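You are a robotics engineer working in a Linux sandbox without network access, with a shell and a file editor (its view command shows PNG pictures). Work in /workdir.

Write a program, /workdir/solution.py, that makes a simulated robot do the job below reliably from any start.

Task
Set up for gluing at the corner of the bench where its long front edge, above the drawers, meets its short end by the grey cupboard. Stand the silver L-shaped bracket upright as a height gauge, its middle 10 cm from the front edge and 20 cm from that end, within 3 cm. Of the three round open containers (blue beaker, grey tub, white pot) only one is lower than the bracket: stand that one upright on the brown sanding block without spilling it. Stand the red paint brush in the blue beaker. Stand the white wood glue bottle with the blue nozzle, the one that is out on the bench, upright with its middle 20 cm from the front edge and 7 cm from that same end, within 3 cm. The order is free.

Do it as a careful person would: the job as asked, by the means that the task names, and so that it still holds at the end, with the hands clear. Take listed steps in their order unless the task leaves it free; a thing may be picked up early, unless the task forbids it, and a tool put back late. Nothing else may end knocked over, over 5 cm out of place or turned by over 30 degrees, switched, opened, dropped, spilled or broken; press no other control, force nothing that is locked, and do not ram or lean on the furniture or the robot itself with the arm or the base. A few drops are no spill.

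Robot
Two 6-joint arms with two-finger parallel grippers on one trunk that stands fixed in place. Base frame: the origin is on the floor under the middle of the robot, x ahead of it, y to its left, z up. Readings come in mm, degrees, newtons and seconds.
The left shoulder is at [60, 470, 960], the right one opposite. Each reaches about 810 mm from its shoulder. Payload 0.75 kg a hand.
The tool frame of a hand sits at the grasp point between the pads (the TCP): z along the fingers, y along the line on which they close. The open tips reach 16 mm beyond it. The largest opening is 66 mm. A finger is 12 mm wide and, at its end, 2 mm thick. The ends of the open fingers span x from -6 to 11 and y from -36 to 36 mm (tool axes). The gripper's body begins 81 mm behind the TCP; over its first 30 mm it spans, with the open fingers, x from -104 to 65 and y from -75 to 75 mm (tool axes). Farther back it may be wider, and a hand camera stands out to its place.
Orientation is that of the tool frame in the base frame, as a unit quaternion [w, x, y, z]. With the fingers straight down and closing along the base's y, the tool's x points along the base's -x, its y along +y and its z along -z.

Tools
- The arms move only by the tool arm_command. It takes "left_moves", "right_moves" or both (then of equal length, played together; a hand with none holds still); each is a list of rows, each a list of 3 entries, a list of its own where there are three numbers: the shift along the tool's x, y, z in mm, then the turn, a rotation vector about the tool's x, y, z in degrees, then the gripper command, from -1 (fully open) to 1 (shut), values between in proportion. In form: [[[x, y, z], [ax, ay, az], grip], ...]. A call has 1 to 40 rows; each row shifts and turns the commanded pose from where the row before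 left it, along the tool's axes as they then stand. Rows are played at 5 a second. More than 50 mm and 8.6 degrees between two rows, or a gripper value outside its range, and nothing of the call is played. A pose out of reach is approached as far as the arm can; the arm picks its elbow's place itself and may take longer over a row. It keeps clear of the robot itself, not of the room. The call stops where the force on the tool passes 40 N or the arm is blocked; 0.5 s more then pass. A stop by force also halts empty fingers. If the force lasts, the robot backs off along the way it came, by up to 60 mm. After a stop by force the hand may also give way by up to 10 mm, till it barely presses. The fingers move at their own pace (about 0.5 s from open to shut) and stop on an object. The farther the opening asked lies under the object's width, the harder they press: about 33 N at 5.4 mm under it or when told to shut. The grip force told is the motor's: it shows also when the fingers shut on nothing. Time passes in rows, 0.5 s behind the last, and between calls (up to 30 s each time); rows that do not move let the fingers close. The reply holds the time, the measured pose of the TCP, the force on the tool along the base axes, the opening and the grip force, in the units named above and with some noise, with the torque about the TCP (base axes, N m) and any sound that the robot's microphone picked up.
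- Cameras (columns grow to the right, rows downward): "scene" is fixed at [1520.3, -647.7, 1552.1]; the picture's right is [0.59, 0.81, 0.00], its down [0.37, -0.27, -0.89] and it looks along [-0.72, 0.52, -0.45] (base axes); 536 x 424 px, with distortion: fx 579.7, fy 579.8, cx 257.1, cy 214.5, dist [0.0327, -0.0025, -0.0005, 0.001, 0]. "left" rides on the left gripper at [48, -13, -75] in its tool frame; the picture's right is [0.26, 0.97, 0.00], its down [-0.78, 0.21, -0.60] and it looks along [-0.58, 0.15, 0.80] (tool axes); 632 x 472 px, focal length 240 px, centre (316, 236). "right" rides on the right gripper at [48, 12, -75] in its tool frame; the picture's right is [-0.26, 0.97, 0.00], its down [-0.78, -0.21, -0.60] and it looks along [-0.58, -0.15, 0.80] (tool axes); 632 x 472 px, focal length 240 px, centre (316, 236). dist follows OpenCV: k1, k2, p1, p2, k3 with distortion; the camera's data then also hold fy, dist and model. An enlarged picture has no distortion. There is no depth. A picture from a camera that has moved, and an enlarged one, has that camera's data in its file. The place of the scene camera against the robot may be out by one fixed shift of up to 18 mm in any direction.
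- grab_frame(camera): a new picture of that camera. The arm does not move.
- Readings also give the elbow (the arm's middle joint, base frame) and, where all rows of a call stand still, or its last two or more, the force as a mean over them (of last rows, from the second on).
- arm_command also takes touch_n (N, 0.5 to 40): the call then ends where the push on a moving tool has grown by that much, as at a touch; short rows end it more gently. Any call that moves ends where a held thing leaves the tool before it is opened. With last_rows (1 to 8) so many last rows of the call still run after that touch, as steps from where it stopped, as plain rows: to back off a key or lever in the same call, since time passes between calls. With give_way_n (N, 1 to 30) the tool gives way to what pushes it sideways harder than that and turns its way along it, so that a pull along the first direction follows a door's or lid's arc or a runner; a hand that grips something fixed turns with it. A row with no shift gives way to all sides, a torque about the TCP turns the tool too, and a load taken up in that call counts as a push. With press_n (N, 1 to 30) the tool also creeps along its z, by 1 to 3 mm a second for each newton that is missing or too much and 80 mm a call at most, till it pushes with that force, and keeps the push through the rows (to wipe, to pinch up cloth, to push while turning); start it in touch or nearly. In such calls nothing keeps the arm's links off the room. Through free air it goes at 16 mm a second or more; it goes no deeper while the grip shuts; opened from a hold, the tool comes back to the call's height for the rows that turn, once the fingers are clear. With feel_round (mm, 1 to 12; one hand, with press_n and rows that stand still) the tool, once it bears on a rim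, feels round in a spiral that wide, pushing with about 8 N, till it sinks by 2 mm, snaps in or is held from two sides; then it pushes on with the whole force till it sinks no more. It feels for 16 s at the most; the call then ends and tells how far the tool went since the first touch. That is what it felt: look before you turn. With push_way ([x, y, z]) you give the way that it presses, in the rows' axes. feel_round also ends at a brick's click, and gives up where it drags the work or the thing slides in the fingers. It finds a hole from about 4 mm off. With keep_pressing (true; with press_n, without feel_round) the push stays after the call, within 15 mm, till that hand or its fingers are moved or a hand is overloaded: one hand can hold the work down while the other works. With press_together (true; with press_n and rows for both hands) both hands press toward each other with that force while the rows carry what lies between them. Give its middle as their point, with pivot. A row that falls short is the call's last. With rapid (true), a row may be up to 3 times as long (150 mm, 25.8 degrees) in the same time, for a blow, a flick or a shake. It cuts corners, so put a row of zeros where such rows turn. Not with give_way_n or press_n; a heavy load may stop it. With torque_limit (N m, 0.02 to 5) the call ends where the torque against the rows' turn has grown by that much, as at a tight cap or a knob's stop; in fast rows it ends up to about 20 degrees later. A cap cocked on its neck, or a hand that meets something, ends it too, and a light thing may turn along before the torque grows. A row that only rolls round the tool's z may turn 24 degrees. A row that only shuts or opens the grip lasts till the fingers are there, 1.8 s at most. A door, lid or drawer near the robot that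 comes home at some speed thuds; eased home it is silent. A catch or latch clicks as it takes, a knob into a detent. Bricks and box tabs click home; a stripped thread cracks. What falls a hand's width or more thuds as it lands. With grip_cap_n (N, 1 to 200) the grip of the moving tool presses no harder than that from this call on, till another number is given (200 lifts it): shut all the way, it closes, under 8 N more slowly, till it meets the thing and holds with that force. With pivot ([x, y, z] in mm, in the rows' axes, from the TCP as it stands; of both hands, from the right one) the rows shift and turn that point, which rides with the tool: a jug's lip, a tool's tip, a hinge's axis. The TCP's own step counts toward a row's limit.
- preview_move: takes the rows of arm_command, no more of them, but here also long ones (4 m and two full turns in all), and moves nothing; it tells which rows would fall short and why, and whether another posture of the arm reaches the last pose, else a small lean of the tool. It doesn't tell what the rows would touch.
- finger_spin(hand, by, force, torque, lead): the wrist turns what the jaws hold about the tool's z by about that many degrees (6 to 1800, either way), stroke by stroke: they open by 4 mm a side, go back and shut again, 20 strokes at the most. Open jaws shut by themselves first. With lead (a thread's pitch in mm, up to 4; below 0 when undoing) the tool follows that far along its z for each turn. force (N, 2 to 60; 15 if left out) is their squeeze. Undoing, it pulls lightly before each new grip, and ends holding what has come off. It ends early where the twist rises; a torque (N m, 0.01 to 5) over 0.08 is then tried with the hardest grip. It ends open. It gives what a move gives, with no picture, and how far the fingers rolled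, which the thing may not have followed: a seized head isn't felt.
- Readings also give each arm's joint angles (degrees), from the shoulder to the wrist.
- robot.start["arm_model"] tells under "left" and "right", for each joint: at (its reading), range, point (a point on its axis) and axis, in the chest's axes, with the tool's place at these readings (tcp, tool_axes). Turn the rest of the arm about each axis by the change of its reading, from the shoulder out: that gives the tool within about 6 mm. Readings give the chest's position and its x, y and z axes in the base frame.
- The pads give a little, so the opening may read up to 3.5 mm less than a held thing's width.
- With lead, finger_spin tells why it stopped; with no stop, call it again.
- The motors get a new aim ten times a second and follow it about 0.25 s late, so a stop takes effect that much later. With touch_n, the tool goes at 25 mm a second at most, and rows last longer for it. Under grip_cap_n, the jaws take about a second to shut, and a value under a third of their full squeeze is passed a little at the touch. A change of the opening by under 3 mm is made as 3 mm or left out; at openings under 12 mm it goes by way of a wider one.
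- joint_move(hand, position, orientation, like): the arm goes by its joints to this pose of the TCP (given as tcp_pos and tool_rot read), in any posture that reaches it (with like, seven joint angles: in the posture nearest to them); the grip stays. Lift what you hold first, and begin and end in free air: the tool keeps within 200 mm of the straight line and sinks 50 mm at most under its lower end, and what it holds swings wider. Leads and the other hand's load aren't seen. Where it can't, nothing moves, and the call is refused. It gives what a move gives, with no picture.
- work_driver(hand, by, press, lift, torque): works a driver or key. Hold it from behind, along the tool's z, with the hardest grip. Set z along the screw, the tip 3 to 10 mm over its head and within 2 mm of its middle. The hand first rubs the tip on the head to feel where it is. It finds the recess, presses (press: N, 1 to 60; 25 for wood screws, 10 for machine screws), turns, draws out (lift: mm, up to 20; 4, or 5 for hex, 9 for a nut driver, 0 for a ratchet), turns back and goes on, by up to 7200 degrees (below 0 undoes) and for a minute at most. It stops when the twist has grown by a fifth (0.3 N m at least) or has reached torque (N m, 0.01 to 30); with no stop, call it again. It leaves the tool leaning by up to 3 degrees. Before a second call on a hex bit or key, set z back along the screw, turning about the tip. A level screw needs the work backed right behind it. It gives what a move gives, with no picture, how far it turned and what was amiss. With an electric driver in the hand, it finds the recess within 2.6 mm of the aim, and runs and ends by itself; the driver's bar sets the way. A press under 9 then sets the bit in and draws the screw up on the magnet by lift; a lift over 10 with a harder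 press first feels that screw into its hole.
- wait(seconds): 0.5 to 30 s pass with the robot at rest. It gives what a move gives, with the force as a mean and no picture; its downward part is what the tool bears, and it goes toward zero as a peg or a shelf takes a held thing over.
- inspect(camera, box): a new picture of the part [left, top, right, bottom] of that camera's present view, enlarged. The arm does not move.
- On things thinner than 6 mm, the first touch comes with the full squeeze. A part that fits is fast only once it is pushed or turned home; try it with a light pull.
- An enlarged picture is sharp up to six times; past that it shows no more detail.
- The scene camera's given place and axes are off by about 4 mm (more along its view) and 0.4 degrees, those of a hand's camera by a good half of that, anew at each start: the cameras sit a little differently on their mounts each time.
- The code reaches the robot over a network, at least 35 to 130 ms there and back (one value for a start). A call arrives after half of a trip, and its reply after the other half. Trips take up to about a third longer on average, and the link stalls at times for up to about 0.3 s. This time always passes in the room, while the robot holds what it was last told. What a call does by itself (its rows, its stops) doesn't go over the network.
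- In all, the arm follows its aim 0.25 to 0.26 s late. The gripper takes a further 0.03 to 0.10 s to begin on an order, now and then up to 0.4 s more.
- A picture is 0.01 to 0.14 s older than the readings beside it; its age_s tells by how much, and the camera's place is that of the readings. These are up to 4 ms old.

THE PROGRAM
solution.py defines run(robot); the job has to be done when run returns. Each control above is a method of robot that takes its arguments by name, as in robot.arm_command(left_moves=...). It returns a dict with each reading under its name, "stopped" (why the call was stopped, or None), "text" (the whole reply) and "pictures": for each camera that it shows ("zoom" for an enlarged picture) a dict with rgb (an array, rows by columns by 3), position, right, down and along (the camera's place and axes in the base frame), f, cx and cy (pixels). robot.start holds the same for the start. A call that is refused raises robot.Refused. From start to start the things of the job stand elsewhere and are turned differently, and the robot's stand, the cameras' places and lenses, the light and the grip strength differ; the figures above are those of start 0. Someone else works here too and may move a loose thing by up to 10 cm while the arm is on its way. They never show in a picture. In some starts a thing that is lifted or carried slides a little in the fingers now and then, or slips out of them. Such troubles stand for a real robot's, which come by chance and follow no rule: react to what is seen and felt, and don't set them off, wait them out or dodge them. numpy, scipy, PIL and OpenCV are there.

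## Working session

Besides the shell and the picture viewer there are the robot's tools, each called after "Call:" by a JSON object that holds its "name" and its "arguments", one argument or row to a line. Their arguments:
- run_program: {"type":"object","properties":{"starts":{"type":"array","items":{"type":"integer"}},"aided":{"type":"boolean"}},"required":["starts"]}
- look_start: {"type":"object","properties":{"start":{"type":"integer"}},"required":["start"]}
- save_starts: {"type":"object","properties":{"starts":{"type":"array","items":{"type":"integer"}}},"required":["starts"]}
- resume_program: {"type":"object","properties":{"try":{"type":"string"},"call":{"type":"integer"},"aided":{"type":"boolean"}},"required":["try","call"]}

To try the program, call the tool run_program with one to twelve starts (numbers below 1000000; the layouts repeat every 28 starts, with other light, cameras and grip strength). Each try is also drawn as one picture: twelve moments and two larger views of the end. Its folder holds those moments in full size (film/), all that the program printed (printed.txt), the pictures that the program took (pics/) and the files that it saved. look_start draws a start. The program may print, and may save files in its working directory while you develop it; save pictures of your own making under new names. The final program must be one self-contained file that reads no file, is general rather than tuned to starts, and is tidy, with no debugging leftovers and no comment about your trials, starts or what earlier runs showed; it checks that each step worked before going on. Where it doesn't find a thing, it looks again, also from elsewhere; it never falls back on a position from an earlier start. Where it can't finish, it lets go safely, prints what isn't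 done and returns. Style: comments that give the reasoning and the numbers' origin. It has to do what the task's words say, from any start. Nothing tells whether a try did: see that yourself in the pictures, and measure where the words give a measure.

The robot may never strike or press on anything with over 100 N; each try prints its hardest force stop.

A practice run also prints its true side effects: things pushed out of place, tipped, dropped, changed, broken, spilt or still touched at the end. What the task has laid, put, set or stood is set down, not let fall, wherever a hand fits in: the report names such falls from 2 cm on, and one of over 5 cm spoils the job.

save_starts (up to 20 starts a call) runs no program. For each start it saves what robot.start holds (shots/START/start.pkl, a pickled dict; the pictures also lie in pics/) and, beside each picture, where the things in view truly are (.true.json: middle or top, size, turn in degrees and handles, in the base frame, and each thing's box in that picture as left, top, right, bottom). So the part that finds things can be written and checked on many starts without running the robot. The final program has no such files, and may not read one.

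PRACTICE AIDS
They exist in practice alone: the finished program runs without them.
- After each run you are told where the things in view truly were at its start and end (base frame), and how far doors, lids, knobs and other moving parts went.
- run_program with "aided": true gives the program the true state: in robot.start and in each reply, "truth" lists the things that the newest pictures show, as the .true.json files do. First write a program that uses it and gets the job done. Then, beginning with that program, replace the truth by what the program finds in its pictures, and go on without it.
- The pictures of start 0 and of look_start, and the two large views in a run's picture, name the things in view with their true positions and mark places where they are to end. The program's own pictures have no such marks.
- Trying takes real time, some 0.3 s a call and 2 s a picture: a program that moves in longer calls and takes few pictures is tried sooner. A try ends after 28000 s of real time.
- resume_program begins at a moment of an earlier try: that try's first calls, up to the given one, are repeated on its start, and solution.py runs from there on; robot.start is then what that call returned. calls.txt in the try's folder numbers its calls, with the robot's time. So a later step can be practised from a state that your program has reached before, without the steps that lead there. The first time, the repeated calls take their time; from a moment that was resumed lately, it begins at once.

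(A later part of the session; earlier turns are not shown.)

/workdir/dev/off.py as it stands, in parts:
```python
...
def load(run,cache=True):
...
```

View /workdir/o.png

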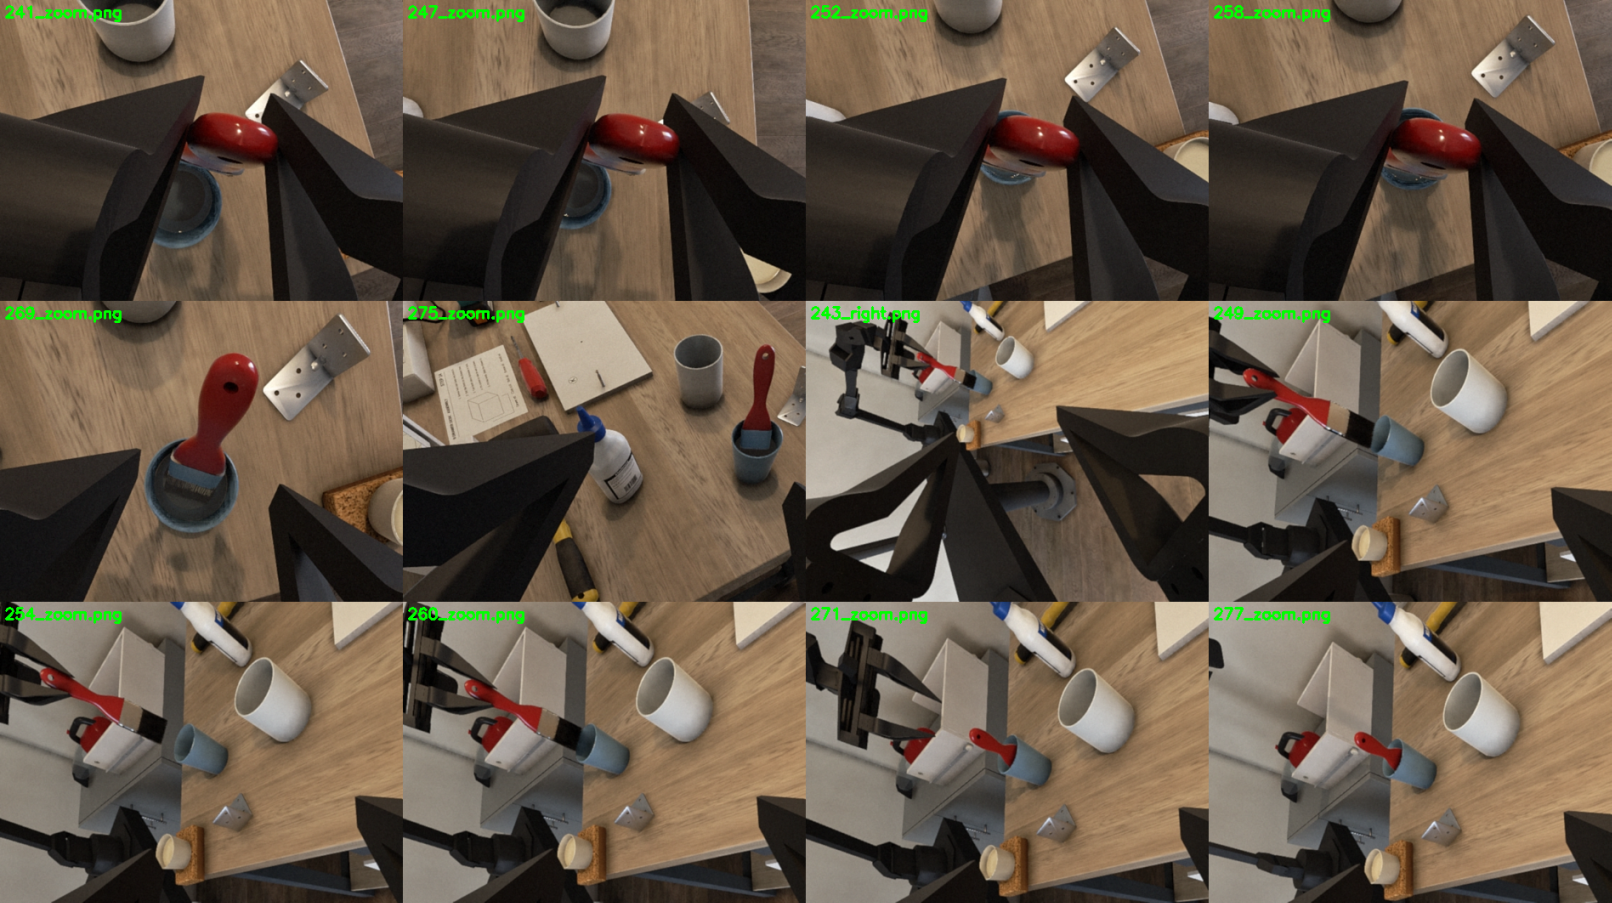

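```bash
cd /workdir; cmp solution.py sol_final2.py && echo same; ls runs/032_start3012 | head -20; cat runs/032_start3012/printed.txt | tail -60; sed -n 170,240p runs/032_start3012/calls.txt | cut -c1-260
```

```text
same
calls.txt
film
film.png
pics
printed.txt
solution.py
Trouble: the brush has slid in the fingers
Trouble: the brush has slid in the fingers
Trouble: the beaker has moved
The job is done.
170 229.8 s arm_command
171 229.9 s grab_frame
172 230.0 s inspect
173 230.1 s grab_frame
174 230.2 s inspect
175 232.5 s arm_command
176 233.7 s arm_command
177 235.4 s arm_command
178 236.4 s arm_command
179 237.2 s arm_command
180 237.3 s grab_frame
181 237.4 s inspect
182 237.5 s grab_frame
183 237.6 s inspect
184 244.8 s arm_command
185 244.9 s grab_frame
186 245.0 s inspect
187 245.1 s grab_frame
188 245.2 s inspect
189 247.8 s arm_command
190 256.8 s arm_command
191 256.9 s grab_frame
192 257.0 s inspect
193 257.1 s grab_frame
194 257.1 s inspect
195 259.8 s arm_command
196 259.9 s grab_frame
197 260.0 s inspect
198 260.1 s grab_frame
199 260.2 s inspect
200 263.0 s arm_command
201 263.1 s grab_frame
202 263.2 s inspect
203 263.3 s grab_frame
204 263.4 s inspect
205 265.2 s arm_command
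206 266.4 s arm_command
207 269.4 s arm_command
208 269.5 s grab_frame
209 269.6 s inspect
210 269.7 s grab_frame
211 269.8 s inspect
212 279.1 s arm_command
213 280.9 s arm_command
214 282.4 s arm_command
215 291.7 s arm_command
216 293.7 s arm_command
217 293.7 s grab_frame
218 293.8 s inspect
219 293.9 s grab_frame
220 294.0 s inspect
221 296.6 s arm_command
222 296.6 s grab_frame
223 296.7 s inspect
224 296.8 s grab_frame
225 296.9 s inspect
226 300.4 s arm_command
227 300.5 s grab_frame
228 300.6 s inspect
229 300.7 s grab_frame
230 300.8 s inspect
231 302.2 s arm_command
232 302.9 s arm_command
233 303.0 s grab_frame
234 303.1 s inspect
235 303.2 s grab_frame
236 303.3 s inspect
237 304.7 s arm_command
238 308.4 s arm_command
239 313.1 s arm_command
240 314.3 s arm_command
```

```bash
cd /workdir; cat dev/sheet.py; wc -l src/*
```

```text
import sys, glob, cv2, numpy as np
run=sys.argv[1]; ims=[]
for n in sys.argv[2:]:
    f=glob.glob(f'{run}/pics/{int(n):03d}_*.png')[0]
    im=cv2.imread(f); im=cv2.resize(im,(474,354))
    cv2.putText(im,f.split('/')[-1],(5,20),0,0.6,(0,255,0),2); ims.append(im)
while len(ims)%4: ims.append(0*ims[0])
cv2.imwrite('o.png',np.vstack([np.hstack(ims[i:i+4]) for i in range(0,len(ims),4)]))
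  164 src/a_geom.py
  158 src/b_things.py
  172 src/c_arm.py
  250 src/d_eyes.py
  198 src/e_find.py
  118 src/f_plan.py
  190 src/g_scene.py
  592 src/h_job.py
 1842 total
```

```bash
cd /workdir; cat src/h_job.py
```

```text
# ---------------------------------------------------------------- the job

# The pot, 40 mm high, is the only container lower than the 60 mm bracket (beaker 80, tub 85).
# The bracket goes first, while the hand still has room round it, and the tall bottle last,
# because at its place it stands in the left arm's way.
ORDER = "bracket", "pot", "brush", "bottle"
PLACES = {"bracket": (100, 200), "bottle": (200, 70)}  # from the front edge and from the end
SUPPORT = {"pot": "block", "brush": "beaker"}
AIMS = {"bracket": "the bracket standing at its place", "pot": "the white pot standing on the sanding block",
        "brush": "the brush standing in the beaker", "bottle": "the glue bottle standing at its place"}

LEAN = 14.0  # the brush's tilt when its foot is in the beaker's middle and its neck at the rim
FOOT = np.array([88, 0, 6.5])  # the middle of the bristles' ends, in the brush's frame
HOVER = 112.0  # how far the brush is first held above its place in the 80 mm beaker
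HANDOVER = 3.0  # the cost of passing the brush to the other hand, on the scale of Planner.cost
AWKWARD = 2.8  # from this cost on, a grip on the lying brush has one finger too high
PATIENCE = 6  # failures of one step after which it is given up


class Grip(NamedTuple):
    """The squeeze, and the range of openings that shows the thing to be between the pads."""
    force: float
    narrowest: float
    widest: float


# Widths: bracket 2.5 or 40, pot 60, cap 29, brush 11 to 41. Only the thin pot needs a cap on the squeeze.
GRIPS = {"bracket": Grip(200, 0.5, 44), "pot": Grip(20, 50, 65), "bottle": Grip(200, 22, 40), "brush": Grip(200, 6, 46)}


def stands(thing):
    return thing.name == "pot" or thing.name != "brush" and thing.pose[2, 2] > 0.9


def grips_on(thing):
    """Ways to grip a thing: tool poses in its frame, the opening to come with, and a cost each.

    The far places are in reach only with the fingers tilted forward, and the camera goes
    underneath, because the box across from it stands out twice as far.
    """
    if thing.name == "bracket":  # by a plate: on its faces, or else on its edges, which hold less well
        heading, tilt = grid([90, -90, 0, 180], np.arange(35, 66 if stands(thing) else 81, 5))
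        on_edges = heading % 180 == 0
        return (shift(-28.7, 0, 42) @ pointing(heading, tilt) @ shift(z=-9),
                np.where(on_edges, 62, 30), 2 * on_edges + ((tilt - 50) / 30) ** 2)
    if thing.name == "pot":  # from outside and low down, where it tapers to less than the opening
        heading, tilt = grid(np.arange(0, 360, 10), [40, 47, 54])
        return shift(z=15) @ pointing(heading, tilt) @ shift(z=-9), np.full(len(tilt), OPEN), ((tilt - 50) / 20) ** 2
    if thing.name == "bottle":  # by the cap, which suits every heading and lets it hang upright
        heading, tilt = grid(np.arange(0, 360, 10), range(50, 91, 10) if stands(thing) else range(20, 121, 10))
        return shift(z=143) @ pointing(heading, tilt) @ shift(z=-7), np.full(len(tilt), 54), ((tilt - 70) / 30) ** 2
    # The brush, across its handle or ferrule, from whichever side is on top.
    # The tips go 10 mm past its middle line, or till their lowest corner meets the bench.
    at, turn, sideways, pitch = grid([-62, -44, -24, 30], [0, 180], np.arange(-15, 16, 5), np.arange(-50, 51, 10))
    top = max(range(0, 360, 90), key=lambda roll: (thing.pose @ spin(0, roll))[2, 2])
    width = np.interp(at, [-62, -44, -24, 30], [11] * 4 if top % 180 else [24.5, 21, 16, 41])
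    freedom = 1 if is_level(thing.pose) else 2  # a handle off the bench leaves room to come from the side
    tools = (thing.pose @ shift(at, 0, 6.5) @ spin(0, top) @ spin(2, turn)
             @ spin(0, freedom * sideways) @ spin(1, 180 + pitch))
    above = tools[:, 2, 3] - BENCH - 6 * abs(tools[:, 2, 0]) - (width / 2 + 1) * abs(tools[:, 2, 1])
    return (np.linalg.inv(thing.pose) @ shift(z=-np.minimum(above, 10)) @ tools @ shift(z=-TIP),
            np.maximum(width + 18, 34), (sideways / 11) ** 2 + (pitch / 70) ** 2 + ((at + 10) / 60) ** 2)


def grips_in_air():
    """Ways to take the brush's handle from the other hand, across its width or its thickness."""
    at, side, angle, roll = grid([-70, -55, -24], [0, 90, 180, 270], [50, 65, 80, 95], [0, 180])
    tools = shift(at, 0, 6.5) @ spin(0, side) @ spin(1, 90 + angle) @ spin(2, roll) @ shift(z=-6)
    return tools, np.where(side % 180, 36, 46), ((at + 62) / 40) ** 2


class Job:
    def __init__(self, robot):
        self.link = Link(robot)
        self.arms = self.left, self.right = Arm(self.link, "left"), Arm(self.link, "right")
        self.things = {thing.name: thing for thing in make_things()}
        self.scene = Scene(self.link, self.arms, self.things)
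        self.plan = Planner(self.scene)
        self.random, self.unease, self.surveys = np.random.default_rng(0), 0, 0

    def other(self, arm):
        return self.right if arm is self.left else self.left

    def support(self, name):
        """What a thing is to end on or in; None for the bench."""
        return self.things.get(SUPPORT.get(name))

    def holder(self):
        return next((arm for arm in self.arms if arm.held), None)

    def varied(self, costs):
        """After failures some chance enters the costs, so that the same choice is not made again."""
        return costs + self.unease * self.random.random(len(costs))

    # ---- moving and looking

    def travel(self, arm, pose):
        path = self.plan.route(arm, arm.q, arm.chain.joints(pose), np.array([12, 15, 20, 20, 20, 25.0]))
        arm.follow(path, 22 if arm.held else 40)

    def rest(self, *arms):
        for arm in arms:
            x, y, z, *turn = SURVEY[arm.side][-1]
            pose = shift(x, y, z) @ pointing(*turn)
            if abs(arm.q - arm.chain.joints(pose)).max() > 5:
                self.travel(arm, pose)
            if arm.asked < OPEN:  # the fingers hide least when wide open
                arm.set_jaws(OPEN)

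    def room(self, arm, path):
        return self.plan.room(arm, path, arm.opening, arm.held and (arm.held, arm.grip))

    def retreat(self, arm, ways):
        """Go by whichever of the ways (mm back along the fingers, mm up) has most room."""
        now, choices = arm.pose, []
        for back, up in ways:
            path = arm.line(now, shift(z=up) @ now @ shift(z=-back))
            if (Chain.strain(path) < NEVER).all() and abs(np.diff(np.vstack([arm.q, path]), axis=0)).max() < 20:
                choices.append((np.minimum(self.room(arm, path), 25).mean() + up / 50, path))
        if choices:
            arm.follow(max(choices, key=lambda choice: choice[0])[1], 10)

    def tour(self, arm):
        """Views from an arm's survey poses; on later tours these are shifted, to see from elsewhere."""
        views = []
        for numbers in SURVEY[arm.side][:-1]:
            scatter = bool(self.surveys) * self.random.uniform(-1, 1, (30, 6)) * (30, 30, 8, 12, 5, 10)
            x, y, z, *turn = (numbers + scatter).T
            poses = shift(x, y, z) @ pointing(*turn)
            able = poses[self.plan.cost(arm, poses, arm.opening, least=15) < NEVER]
            with suppress(Blocked):  # by the other arm; the remaining views will do
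                for pose in able[:1]:
                    self.travel(arm, pose)
                    views.append(self.scene.eyes.shoot(arm, TILES))
        self.rest(arm)
        return views

    def survey(self):
        """Look from all round with each free hand, and find everything afresh."""
        free, first, views = [arm for arm in self.arms if not arm.held], self.scene.bench is None, []
        if not first:
            for arm in free:  # straight up first, as something may stand where it is not expected
                if arm.balls()[:, 2].min() < BENCH + TALLEST:
                    self.retreat(arm, [(0, 150), (40, 120), (0, 90), (40, 50), (0, 0)])
            self.rest(*free)
        self.plan.floor = BENCH + TALLEST
        try:
            self.rest(*free[::-1])
            for arm in self.arms:
                views += self.tour(arm) if arm in free else []
                views.append(self.scene.eyes.shoot(arm, TILES))
        finally:
            self.plan.floor = BENCH
            self.surveys += 1
        if first:
            self.scene.eyes.calibrate(views)
        self.scene.find_all(views)

    # ---- taking and leaving

    def best_grip(self, arm, thing, grips, later=None):
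        """The cheapest grip that is in reach and has room; `later` rates a grip for what follows."""
        tools, openings, costs = grips
        costs = self.varied(costs)
        for opening in np.unique(openings):
            these = openings == opening
            costs[these] += self.plan.cost_in(arm, thing.pose @ tools[these], opening, spare=[thing])
        best = NEVER, None, None
        for k in np.argsort(costs)[:200]:
            if costs[k] < best[0]:
                cost = costs[k] + (later(arm, tools[k], openings[k]) if later else 0)
                best = min(best, (cost, tools[k], openings[k]), key=lambda choice: choice[0])
        return best

    def take(self, arm, thing, choice):
        """Go in and grip, looking again on the way in case the thing has been moved.

        The aim is finest at 28 mm, just before the tips pass the thing: the pot leaves them 3 mm a side.
        """
        _, grip, opening = choice
        if grip is None:
            raise Blocked(f"no way to grip the {thing.name}")
        log('grip', thing.name, arm.side, round(choice[0], 2), opening, arm.chain.joints(thing.pose @ grip).round(), 'at %.0f side %.0f pitch %.0f' % (grip[0, 3] + 16 * grip[0, 2], np.degrees(np.arcsin(abs(grip[2, 1]))), np.degrees(np.arcsin(grip[0, 2]))))
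        arm.opened = opening
        arm.set_jaws(opening)
        self.travel(arm, thing.pose @ grip @ shift(z=-BACK))
        for back, within, nudges in (BACK, 6, 4), (28, 2.5, 4), (0, 3, 2):
            tool = thing.pose @ grip
            if back < BACK:
                arm.slide(tool @ shift(z=-back), 10 if back else 6)
            arm.settle(tool @ shift(z=-back), within, nudges)
            log('  settle', back, np.linalg.norm(twist_between(arm.pose, tool @ shift(z=-back))[:3]))
            self.scene.look(thing)
            if thing.period != 360:  # gripped on its axis: its turn does not matter
                grip = np.linalg.solve(thing.pose, shift(*(thing.pose @ grip - tool)[:3, 3]) @ tool)
        if thing.name == "brush" and carry(thing.pose @ grip, [(0, 0, TIP)])[0, 2] < BENCH + 8:
            arm.asked = opening - 10
            arm.slide(shift(z=-6) @ thing.pose @ grip, 4)  # the tips must stay down on the bench as they close
        force, narrowest, widest = GRIPS[thing.name]
        arm.set_jaws(0, grip_cap_n=force)
        off = twist_between(thing.pose @ grip, arm.pose)
        log('  closed', arm.opening, self.link.state[arm.side + '_finger_force'], off.round(1))
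        if not narrowest < arm.opening < widest:
            arm.set_jaws(opening)
            raise Trouble(f"the fingers missed the {thing.name}")
        off[1] = 0  # the fingers have pushed it to their middle
        arm.held, arm.grip, arm.troubles = thing, np.linalg.inv(grip @ screw(off)), 0.0

    def best_hand(self, thing, later):
        """The arm that suits best, and its grip. The left one is nearer to the corner, so it is favoured."""
        choices = {arm: self.best_grip(arm, thing, grips_on(thing), later) for arm in self.arms}
        arm = min(self.arms, key=lambda arm: choices[arm][0] + (arm is self.right))
        return arm, choices[arm]

    def lift(self, arm, thing, choice):
        self.take(arm, thing, choice)
        goal = shift(z=LIFT) @ arm.pose
        arm.slide(goal, 6)
        arm.settle(goal, 7, 3)
        self.scene.look(thing)

    def cost_if(self, moved, pose, thing, later):
        """The cost of the best grip on a thing, if it or another one were at that pose."""
        here, moved.pose = moved.pose, pose
        cost = self.best_hand(thing, later)[1][0]
        moved.pose = here
        return cost

    def set_aside(self, thing, places):
        arm, choice = self.best_hand(thing, lambda *how: self.rate_places(thing, places, *how).min())
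        self.lift(arm, thing, choice)
        self.put(arm, lambda: places)
        self.rest(arm)

    def make_room(self, thing, later):
        """No grip will do: set aside what was put in its way, or in the end the thing itself, to grip it anew."""
        for blocker in (self.things[name] for name in ("bottle", "bracket", "pot") if self.done(name)):
            if self.cost_if(blocker, None, thing, later) < NEVER:
                poses, costs = self.spare_places(blocker)
                for taken in blocker.pose, thing.pose:
                    costs += np.maximum(220 - np.linalg.norm((poses - taken)[:, :2, 3], axis=1), 0) / 15
                log('MAKE ROOM', blocker.name)
                return self.set_aside(blocker, (poses, costs))
        if self.unease > 1 and thing.name != "brush" and self.best_hand(thing, None)[1][0] < NEVER:
            poses, costs = self.spare_places(thing)
            some = np.argsort(costs + 6 * self.random.random(len(costs)))[:30]
            log('MAKE ROOM', 'regrip')
            regrips = [self.cost_if(thing, pose, thing, later) for pose in poses[some]]
            self.set_aside(thing, (poses[some], costs[some] + regrips))

    def pick(self, thing, later):
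        self.rest(*self.arms)
        self.scene.look(thing)
        arm, choice = self.best_hand(thing, later)
        if choice[0] >= NEVER:
            self.make_room(thing, later)
            arm, choice = self.best_hand(thing, later)
        self.lift(arm, thing, choice)

    def let_go(self, arm):
        """Open, and leave along the fingers; a little higher, as the soft arm sags when it turns back."""
        arm.held = None
        arm.set_jaws(arm.opened)
        arm.slide(shift(z=10) @ arm.pose @ shift(z=-BACK), 10)

    @staticmethod
    def level_way(start, goals):
        """x, y, z and turn of an upright thing now, and LIFT above each goal."""
        start = np.r_[start[:3, 3], bearing(start[:3, 0])]
        return start, np.c_[goals[:, :3, 3] + (0, 0, LIFT), start[3] + wrap(bearing(goals[:, :3, 0]) - start[3])]

    @staticmethod
    def level_joints(arm, grip, points):
        x, y, z, yaw = np.moveaxis(points, -1, 0)
        return arm.chain.joints(flat(x, y, yaw, z) @ grip)

    def rate_places(self, thing, places, arm, grip, opening):
        """The cost of setting a thing down at each of the places, with the tool at `grip` in its frame."""
        poses, costs = places
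        if stands(thing):  # the wrist must get there without turning over, as the thing has to stay upright
            ends = np.broadcast_arrays(*self.level_way(thing.pose, poses))
            way = self.level_joints(arm, grip, np.linspace(*ends, 12))
            steps = np.nan_to_num(abs(np.diff(way, axis=0)).max((0, 2)), nan=360)
< truncated lines 286-325 >
...n room."""
        off, way, yaw = grid([9, 18], np.radians(np.arange(0, 360, 60)), np.arange(0, 360, 15))
        off, way, yaw = np.r_[np.zeros(24), off], np.r_[np.zeros(24), way], np.r_[yaw[:24], yaw]
        poses = flat(from_end + off * np.cos(way), from_front + off * np.sin(way), yaw, 0)
        return self.scene.bench @ poses, (off / 10) ** 2

    def on_block(self):
        yaw = np.arange(0, 360, 10)
        return flat(*self.things["block"].pose[:2, 3], yaw, BENCH + BLOCK), np.zeros(len(yaw))

    def spare_places(self, thing):
        """Poses for setting a thing aside, the nearer the cheaper. The board begins 270 mm back and 370 along.

        The brush may go on any side, and 10 mm short of the bench if the finger tips stand out beyond it.
        """
        along, behind, yaw = grid(np.arange(70, 500, 50), np.arange(70, 400, 50), np.arange(0, 360, 30))
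        frames = (self.scene.bench @ flat(along, behind, yaw, 0))[(behind < 200) | (along < 290)]
        stances = zip(*grid([0, 90, 180, 270], [0], [0, 10])) if thing.name == "brush" else [(0, 0)]
        poses = np.vstack([frames @ thing.stance(*stance) for stance in stances])
        return poses, (np.linalg.norm((poses - thing.pose)[:, :2, 3], axis=1) / 50 + (poses[:, 2, 3] - BENCH) / 8)

    # ---- the brush

    def in_beaker(self):
        """Poses of the brush in the beaker: upright, leaning on the rim, and a cost.

        The heavy bristles go down, onto the beaker's 4 mm floor, so that it cannot tip the beaker.
        It should lean away from the bottle's way, toward the front and the far end.
        """
        turn, side = grid(np.arange(0, 360, 15), [-1, 1])
        foot = flat(*self.things["beaker"].pose[:2, 3], turn, BENCH + 4)
        upright, leaning = (foot @ spin(1, 90 + lean) @ shift(*-FOOT) for lean in (0 * side, LEAN * side))
        way = (leaning - upright)[:, :3, 0] @ self.scene.bench[:3, :3] / np.sin(np.radians(LEAN))
        return upright, leaning, 1 + way @ (0.8, -0.6, 0)

    def rate_dips(self, arm, grip, opening):
        """The cost of each of those poses, with the tool at `grip` in the brush's frame."""
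        upright, leaning, costs = self.in_beaker()
        brush = self.things["brush"]
        load = brush, np.linalg.inv(grip)
        return (costs + self.plan.cost(arm, shift(z=HOVER) @ upright @ grip, opening, load=load, alone=True)
                + self.plan.cost(arm, upright @ grip, opening, spare=[brush], alone=True)
                + self.plan.cost_in(arm, leaning @ grip, opening, spare=[brush], alone=True))

    def second_grips(self, taker):
        """The grips in the air, each with the cost of bringing the brush into the beaker by it."""
        tools, openings, costs = grips_in_air()
        return tools, openings, costs + [self.rate_dips(taker, *how).min() for how in zip(tools, openings)]

    @staticmethod
    def beside(grips, first, opened):
        """The same grips, with the cost of coming close to a hand that has the grip `first`."""
        tools, openings, costs = grips
        own = placed(first, hand_balls(opened))
        gaps = np.array([apart(placed(tool @ shift(z=[0, -20, -45]), hand_balls(opening)), own).min()
                         if cost < NEVER else 0 for tool, opening, cost in zip(*grips)])
        return tools, openings, costs + (np.maximum(20 - gaps, 0) / 10) ** 2 + NEVER * (gaps < 5)

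    def hand_over(self, giver, taker):
        """Meet low over the bench, with the brush turned so that the other hand's grip suits the beaker."""
        brush = giver.held
        tools, openings, costs = grips = self.beside(self.second_grips(taker), np.linalg.inv(giver.grip), giver.opened)
        along, behind, height, *turn = grid([150, 220, 290, 340], [70, 140], [90, 130, 170],
                                            range(0, 360, 30), [0, 30, 60, 90], range(0, 360, 30))
        offers = self.scene.bench @ shift(along, behind, height) @ pointing(*turn)
        total = self.plan.cost_in(giver, offers, giver.opened, load=(brush, giver.grip), least=15, alone=True)
        offers, total = offers[total < 4], self.varied(total[total < 4])
        total += self.plan.risk(brush, offers @ giver.grip) / 2
        total += np.min([costs[k] + self.plan.cost_in(taker, offers @ giver.grip @ tools[k], openings[k],
                                                      spare=[brush], least=10, alone=True)
                         for k in np.argsort(costs)[:16]], axis=0)
        if not (total < NEVER).any():
            raise Blocked("no place to hand the brush over")
        log('handover', total.min().round(2), np.linalg.solve(self.scene.bench, offers[total.argmin()])[:3, 3], giver.chain.joints(offers[total.argmin()]).round())
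        self.travel(giver, offers[total.argmin()])
        giver.settle(offers[total.argmin()], 8, 2)
        self.scene.look(brush)
        self.take(taker, brush, self.best_grip(taker, brush, grips))
        self.let_go(giver)
        self.scene.look(brush)

    def draw_near(self):
        """Lay a fingertip on the brush, best on its ferrule, and draw it to where it can be gripped better.

        Far out and lying across the arm's reach, it could be gripped only with one finger high.
        """
        brush, arm = self.things["brush"], self.right
        at, tilt = grid([25, 42, 2, -62], [42, 50, 58])

        def touches():
            tips = carry(brush.pose, np.c_[at, 0 * at, 0 * at + 6.5]) + (0, 0, 6.5 + 13 * abs(brush.pose[2, 1]))
            return shift(*tips.T) @ pointing(bearing(tips - arm.chain.shoulder), tilt) @ shift(-6, 0, -TIP)

        efforts = self.plan.cost_in(arm, touches(), 0, spare=[brush], least=8) + abs(at - 25) / 12 + (tilt - 42) / 12
        k, choices = efforts.argmin(), []
        tools, _, costs = grips_on(brush)
        others = [thing for thing in self.things.values() if thing is not brush and thing.pose is not None]
        for pull in spots(np.arange(-100, 1, 20), np.arange(-100, 101, 20), [0]):
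            way = shift(*np.linspace(0 * pull, pull, 8).T)
            poses = way @ brush.pose
            gaps = np.min([thing.gap(carry(poses, brush.balls()[:, :3])) for thing in others], axis=(0, 2))
            if (np.linalg.solve(self.scene.bench, poses[-1])[1, 3] > 45  # not up to the front edge
                    and gaps[-1] > 30 and gaps.min() >= min(gaps[0], 15)
                    and self.plan.cost(arm, way @ touches()[k], 0, spare=[brush], least=8).max() < NEVER):
                best = (costs + Chain.strain(arm.chain.joints(poses[-1] @ tools))).min()
                choices.append((best + np.linalg.norm(pull) / 100, pull))
        _, pull = min(choices, key=lambda choice: choice[0], default=(NEVER, np.zeros(3)))
        if np.linalg.norm(pull) < 30 or efforts[k] >= NEVER:
            return
        log('draw', round(efforts[k], 2), at[k], tilt[k], pull, arm.chain.joints(touches()[k]).round())
        arm.set_jaws(0)
        self.travel(arm, shift(z=30) @ touches()[k])
        arm.settle(shift(z=25) @ touches()[k])
        self.scene.look(brush)
        pressed = shift(z=-7) @ touches()[k]  # some 4 N, by the joints' softness
        arm.slide(pressed, 6)
        arm.slide(shift(*pull) @ pressed, 8)
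        arm.slide(shift(z=60) @ arm.pose)
        brush.pose = shift(*pull) @ brush.pose

    def pick_brush(self):
        """Take the brush by the grip that leaves the easiest way into the beaker, with or without a handover."""
        brush = self.things["brush"]
        self.rest(*self.arms)
        if min(self.best_grip(arm, brush, grips_on(brush))[0] for arm in self.arms) > AWKWARD:
            self.draw_near()
        seconds = {arm: self.second_grips(self.other(arm)) for arm in self.arms}
        self.pick(brush, lambda arm, *how: min(self.rate_dips(arm, *how).min(),
                                               HANDOVER + self.beside(seconds[arm], *how)[2].min()))

    def stand_brush(self):
        brush = self.things["brush"]
        if not self.holder():
            self.pick_brush()
        arm = self.holder()
        if self.rate_dips(arm, np.linalg.inv(arm.grip), arm.opened).min() > HANDOVER + 2:
            self.hand_over(arm, self.other(arm))
            arm = self.holder()
        self.rest(self.other(arm))
        costs = self.varied(self.rate_dips(arm, np.linalg.inv(arm.grip), arm.opened))
        if costs.min() >= NEVER:
            raise Blocked("no room to bring the brush into the beaker")
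        log('dip', arm.side, costs.min().round(2))

        def tool(above, leaning=False):
            return shift(z=above) @ self.in_beaker()[leaning][costs.argmin()] @ np.linalg.inv(arm.grip)

        # The bristles have 10 mm of play in the beaker's mouth. The first look is from so high
        # that they are clear of the rim even if the brush has slid down in the fingers.
        self.travel(arm, tool(HOVER))
        for above, within in (HOVER, 6), (90, 3):
            arm.settle(tool(above), within, point=carry(arm.grip, [FOOT])[0])
            self.scene.look(self.things["beaker"])
        arm.settle(tool(84), point=carry(arm.grip, [FOOT])[0])
        arm.slide(tool(6), 9)
        arm.slide(tool(4, leaning=True), 6)  # let go upright, it would topple against the rim
        arm.slide(tool(-3, leaning=True), 4)
        log('  down', twist_between(tool(0, True), arm.pose).round(1), self.link.state[arm.side + '_force'])
        brush.pose = arm.pose @ arm.grip
        self.let_go(arm)
        self.scene.look(brush)

    # ---- the whole job

    def step(self, name):
        thing, support = self.things[name], self.support(name)
        for needed in thing, support or thing:
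            if needed.lost:
                raise Blocked(f"the {needed.name} was not found")
        if name == "brush":
            self.stand_brush()
        elif name == "pot":
            self.move(thing, self.on_block, support)
        else:
            self.move(thing, partial(self.on_bench, *PLACES[name]))

    def done(self, name):
        """Whether a thing was last seen as the task wants it, with a margin for what sight may be off."""
        thing, support = self.things[name], self.support(name)
        if thing.lost or support and support.lost or any(arm.held is thing for arm in self.arms):
            return False
        pose = np.linalg.solve(support.pose if support else self.scene.bench, thing.pose)
        if name == "brush":  # steep, with its lower end down inside the 80 mm beaker
            x, y, z = min(carry(pose, [FOOT, FOOT * (-1, 1, 1)]), key=lambda end: end[2])
            return abs(pose[2, 0]) > 0.7 and np.hypot(x, y) < 34 and z < 30
        x, y, z = pose[:3, 3]
        if name == "pot":  # the block's top is 110 x 62 mm
            return pose[2, 2] > 0.98 and z > 20 and abs(x) < 35 and abs(y) < 15
        return pose[2, 2] > 0.98 and z < 10 and np.hypot(*np.subtract((y, x), PLACES[name])) < 23

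    def confirm(self):
        """Take the hands away and look over the result."""
        self.rest(*self.arms)
        for name in ORDER:
            if not self.things[name].lost:
                self.scene.look(self.things[name])

    def recover(self, trouble):
        """Get clear after a trouble, and look afresh unless it is known what has changed."""
        for arm in self.arms:
            if arm.held:
                arm.held.pose = arm.pose @ arm.grip
                if arm.opening < GRIPS[arm.held.name].narrowest:
                    arm.held = None
        for arm in self.arms:
            room = self.room(arm, arm.q[None])[0]
            if arm.held and room < -3:  # the brush is inside the beaker
                self.retreat(arm, [(0, 100), (0, 60)])
            if not arm.held and arm.asked == 0 and arm.opening > 0.5:  # shut on something by chance
                arm.set_jaws(arm.opened)
            if not arm.held and room < 25:
                self.retreat(arm, [(BACK, 0), (50, 25), (25, 45), (0, 50), (35, 0), (0, 25)])
        if not isinstance(trouble, Moved):
            self.survey()

    def give_up(self):
        """The last resort: lower what is still held till it meets something, let go, and leave."""
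        for arm in self.arms:
            with suppress(*self.link.failures):
                if arm.held:
                    points = carry(arm.pose @ arm.grip, arm.held.balls()[:, :3])
                    drops = np.arange(0, points[:, 2].min() - BENCH + 3, 3)
                    for thing in self.things.values():
                        if thing is not arm.held and thing.pose is not None:
                            inside = thing.gap(points - drops[:, None, None] * (0, 0, 1)).min(1) < 0
                            drops = drops[np.cumsum(inside) == 0]
                    arm.slide(shift(z=-drops.max(initial=0)) @ arm.pose, 5)
                    self.let_go(arm)
            with suppress(*self.link.failures):
                self.rest(arm)

    def work(self):
        """Do the steps in their order; one that is blocked waits till another has been done."""
        failures, blocked, trouble = Counter(), Counter(), Trouble("nothing has been seen yet")
        while failures[None] < PATIENCE:  # None counts what goes wrong between the steps
            name = None
            try:
                if trouble:
                    self.recover(trouble)
                    trouble = None
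                    tell(self)
                arm = self.holder()
                waiting = [name for name in ORDER if not self.done(name) and failures[name] < PATIENCE]
                if arm and (arm.troubles >= 2 or arm.held.name not in waiting):  # set it down and start over
                    log('ASIDE')
                    arm.troubles = 0  # if there is no room for that, it goes on with the grip as it is
                    places = self.spare_places(arm.held)
                    self.put(arm, lambda: places)
                elif waiting:
                    name = arm.held.name if arm else min(waiting, key=blocked.__getitem__)
                    self.unease = min(int(failures[name]), 2)
                    log('STEP', name)
                    self.step(name)
                    failures[name] += 0.25  # so that doing it over and over comes to an end, too
                    blocked.clear()
                else:
                    self.confirm()
                    if all(self.done(name) or failures[name] >= PATIENCE for name in ORDER):
                        return
            except self.link.failures as error:
                log('TROUBLE', type(error).__name__, error, *([] if isinstance(error, Trouble) else [traceback.format_exc()]))
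                print(f"Trouble: {error}")
                trouble, weight = error, 0.25 if isinstance(error, Moved) else 1  # a mere shift costs little
                failures[name] += weight
                blocked[name] += isinstance(error, Blocked)
                for arm in self.arms:
                    arm.troubles += weight
        self.give_up()
```

```bash
cd /workdir; ls runs/032_start3012/pics | grep png | sed -n 195,285p | tr '\n' ' '; ls runs/032_start3012/film
```

```text
317_zoom.png 321_left.png 322_zoom.png 323_right.png 324_zoom.png 325_left.png 326_zoom.png 327_right.png 328_zoom.png 329_left.png 330_zoom.png 331_right.png 332_zoom.png 333_left.png 334_zoom.png 335_right.png 336_zoom.png 00_0s.png
01_31s.png
02_50s.png
03_72s.png
04_124s.png
05_145s.png
06_174s.png
07_193s.png
08_235s.png
09_294s.png
10_334s.png
11_377s.png
```

```bash
cd /workdir; ls runs/032_start3012/pics | grep png | tr '\n' ' ' | cut -c1-3000; echo; python3 - <<'E'
import json,glob
for f in sorted(glob.glob('runs/032_start3012/pics/*.json')):
    n=int(f.split('/')[-1][:3])
    if 160<=n<=260:
        d=json.load(open(f)); print(f.split('/')[-1], {k:(v if not isinstance(v,list) else [round(x,2) for x in v]) for k,v in d.items() if k in('position','clock','time','camera','f')})
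E
```

```text
000_left.png 000_right.png 000_scene.png 007_left.png 008_zoom.png 009_zoom.png 010_zoom.png 012_left.png 013_zoom.png 014_zoom.png 015_zoom.png 018_left.png 019_zoom.png 020_zoom.png 021_zoom.png 023_left.png 024_zoom.png 025_zoom.png 026_zoom.png 030_left.png 031_zoom.png 032_zoom.png 033_zoom.png 035_left.png 036_zoom.png 037_zoom.png 038_zoom.png 041_left.png 042_zoom.png 043_zoom.png 044_zoom.png 048_right.png 050_zoom.png 051_zoom.png 052_zoom.png 055_right.png 056_zoom.png 057_zoom.png 058_zoom.png 060_right.png 061_zoom.png 062_zoom.png 063_zoom.png 066_right.png 067_zoom.png 068_zoom.png 069_zoom.png 071_right.png 072_zoom.png 073_zoom.png 074_zoom.png 075_left.png 077_zoom.png 078_right.png 079_zoom.png 084_left.png 085_zoom.png 086_right.png 087_zoom.png 089_left.png 090_zoom.png 091_right.png 092_zoom.png 095_left.png 096_zoom.png 097_right.png 098_zoom.png 102_left.png 103_zoom.png 104_right.png 105_zoom.png 108_left.png 109_zoom.png 110_right.png 111_zoom.png 117_left.png 118_zoom.png 119_right.png 120_zoom.png 124_left.png 125_zoom.png 126_right.png 127_zoom.png 132_left.png 133_zoom.png 134_right.png 135_zoom.png 138_left.png 139_zoom.png 140_right.png 141_zoom.png 143_left.png 144_zoom.png 145_right.png 146_zoom.png 150_left.png 151_zoom.png 152_right.png 153_zoom.png 155_left.png 156_zoom.png 157_right.png 158_zoom.png 165_left.png 166_zoom.png 167_right.png 168_zoom.png 172_left.png 173_zoom.png 174_right.png 175_zoom.png 179_left.png 180_zoom.png 181_right.png 182_zoom.png 184_left.png 185_zoom.png 186_right.png 187_zoom.png 191_left.png 192_zoom.png 193_right.png 194_zoom.png 201_left.png 202_zoom.png 203_right.png 204_zoom.png 206_left.png 207_zoom.png 208_right.png 209_zoom.png 213_left.png 214_zoom.png 215_right.png 216_zoom.png 218_left.png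 219_zoom.png 220_right.png 221_zoom.png 223_left.png 224_zoom.png 225_right.png 226_zoom.png 230_left.png 231_zoom.png 232_right.png 233_zoom.png 240_left.png 241_zoom.png 243_right.png 244_zoom.png 246_left.png 247_zoom.png 248_right.png 249_zoom.png 251_left.png 252_zoom.png 253_right.png 254_zoom.png 257_left.png 258_zoom.png 259_right.png 260_zoom.png 268_left.png 269_zoom.png 270_right.png 271_zoom.png 274_left.png 275_zoom.png 276_right.png 277_zoom.png 282_left.png 283_zoom.png 284_right.png 285_zoom.png 288_left.png 289_zoom.png 290_right.png 291_zoom.png 293_left.png 294_zoom.png 295_right.png 296_zoom.png 300_left.png 301_zoom.png 302_right.png 303_zoom.png 306_left.png 307_zoom.png 308_right.png 309_zoom.png 314_left.png 315_zoom.png 316_right.png 317_zoom.png 321_left.png 322_zoom.png 323_right.png 324_zoom.png 325_left.png 326_zoom.png 327_right.png 328_zoom.png 329_left.png 330_zoom.png 331_right.png 332_zoom.png 333_left.png 334_zoom.png 335_right.png 336_zoom.png 

165_left.json {'position': [441.7, 179.0, 973.7], 'f': 240.0}
166_zoom.json {'position': [441.7, 179.0, 973.7], 'f': 480.0}
167_right.json {'position': [584.4, -387.0, 1199.6], 'f': 240.0}
168_zoom.json {'position': [584.4, -387.0, 1199.6], 'f': 480.0}
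172_left.json {'position': [483.8, 437.2, 1272.2], 'f': 240.0}
173_zoom.json {'position': [483.8, 437.3, 1272.2], 'f': 480.0}
174_right.json {'position': [584.5, -387.0, 1199.5], 'f': 240.0}
175_zoom.json {'position': [584.5, -387.0, 1199.5], 'f': 480.0}
179_left.json {'position': [484.6, 438.1, 1272.2], 'f': 240.0}
180_zoom.json {'position': [484.6, 438.1, 1272.2], 'f': 480.0}
181_right.json {'position': [616.4, -319.7, 921.2], 'f': 240.0}
182_zoom.json {'position': [616.6, -319.7, 920.7], 'f': 480.0}
184_left.json {'position': [484.8, 438.2, 1272.1], 'f': 240.0}
185_zoom.json {'position': [484.8, 438.2, 1272.1], 'f': 480.0}
186_right.json {'position': [633.6, -294.5, 891.3], 'f': 240.0}
187_zoom.json {'position': [633.6, -294.5, 891.3], 'f': 480.0}
191_left.json {'position': [485.1, 438.4, 1271.8], 'f': 240.0}
192_zoom.json {'position': [485.3, 438.3, 1272.0], 'f': 480.0}
193_right.json {'position': [643.2, -279.2, 878.4], 'f': 240.0}
194_zoom.json {'position': [643.2, -279.2, 878.4], 'f': 480.0}
201_left.json {'position': [485.7, 438.6, 1271.6], 'f': 240.0}
202_zoom.json {'position': [485.7, 438.6, 1271.6], 'f': 480.0}
203_right.json {'position': [637.4, -272.8, 896.7], 'f': 240.0}
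204_zoom.json {'position': [637.4, -272.8, 896.8], 'f': 480.0}
206_left.json {'position': [485.9, 438.8, 1271.1], 'f': 240.0}
207_zoom.json {'position': [485.9, 438.8, 1271.1], 'f': 480.0}
208_right.json {'position': [526.4, -169.5, 932.7], 'f': 240.0}
209_zoom.json {'position': [526.3, -169.5, 932.8], 'f': 480.0}
213_left.json {'position': [495.2, 150.4, 1021.4], 'f': 240.0}
214_zoom.json {'position': [495.2, 150.3, 1021.4], 'f': 480.0}
215_right.json {'position': [524.9, -169.7, 934.5], 'f': 240.0}
216_zoom.json {'position': [524.9, -169.7, 934.6], 'f': 480.0}
218_left.json {'position': [506.9, 127.4, 987.5], 'f': 240.0}
219_zoom.json {'position': [506.9, 127.4, 987.5], 'f': 480.0}
220_right.json {'position': [525.2, -169.5, 935.6], 'f': 240.0}
221_zoom.json {'position': [525.2, -169.5, 935.6], 'f': 480.0}
223_left.json {'position': [516.0, 111.6, 969.0], 'f': 240.0}
224_zoom.json {'position': [516.0, 111.5, 969.0], 'f': 480.0}
225_right.json {'position': [525.2, -169.1, 936.5], 'f': 240.0}
226_zoom.json {'position': [525.2, -169.1, 936.6], 'f': 480.0}
230_left.json {'position': [516.1, 111.0, 968.5], 'f': 240.0}
231_zoom.json {'position': [516.1, 110.9, 968.5], 'f': 480.0}
232_right.json {'position': [511.4, -228.2, 979.3], 'f': 240.0}
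233_zoom.json {'position': [511.4, -228.2, 979.3], 'f': 480.0}
240_left.json {'position': [515.4, 144.2, 1171.8], 'f': 240.0}
241_zoom.json {'position': [515.4, 144.3, 1171.8], 'f': 480.0}
243_right.json {'position': [582.5, -380.3, 1197.3], 'f': 240.0}
244_zoom.json {'position': [582.5, -380.3, 1197.3], 'f': 480.0}
246_left.json {'position': [509.1, 144.3, 1202.7], 'f': 240.0}
247_zoom.json {'position': [509.1, 144.3, 1202.8], 'f': 480.0}
248_right.json {'position': [582.5, -380.3, 1197.3], 'f': 240.0}
249_zoom.json {'position': [582.5, -380.3, 1197.3], 'f': 480.0}
251_left.json {'position': [512.3, 190.3, 1207.0], 'f': 240.0}
252_zoom.json {'position': [512.3, 190.4, 1207.1], 'f': 480.0}
253_right.json {'position': [582.5, -380.2, 1197.3], 'f': 240.0}
254_zoom.json {'position': [582.5, -380.2, 1197.3], 'f': 480.0}
257_left.json {'position': [513.6, 181.2, 1183.0], 'f': 240.0}
258_zoom.json {'position': [513.6, 181.2, 1182.9], 'f': 480.0}
259_right.json {'position': [582.5, -380.2, 1197.2], 'f': 240.0}
260_zoom.json {'position': [582.5, -380.2, 1197.2], 'f': 480.0}
```

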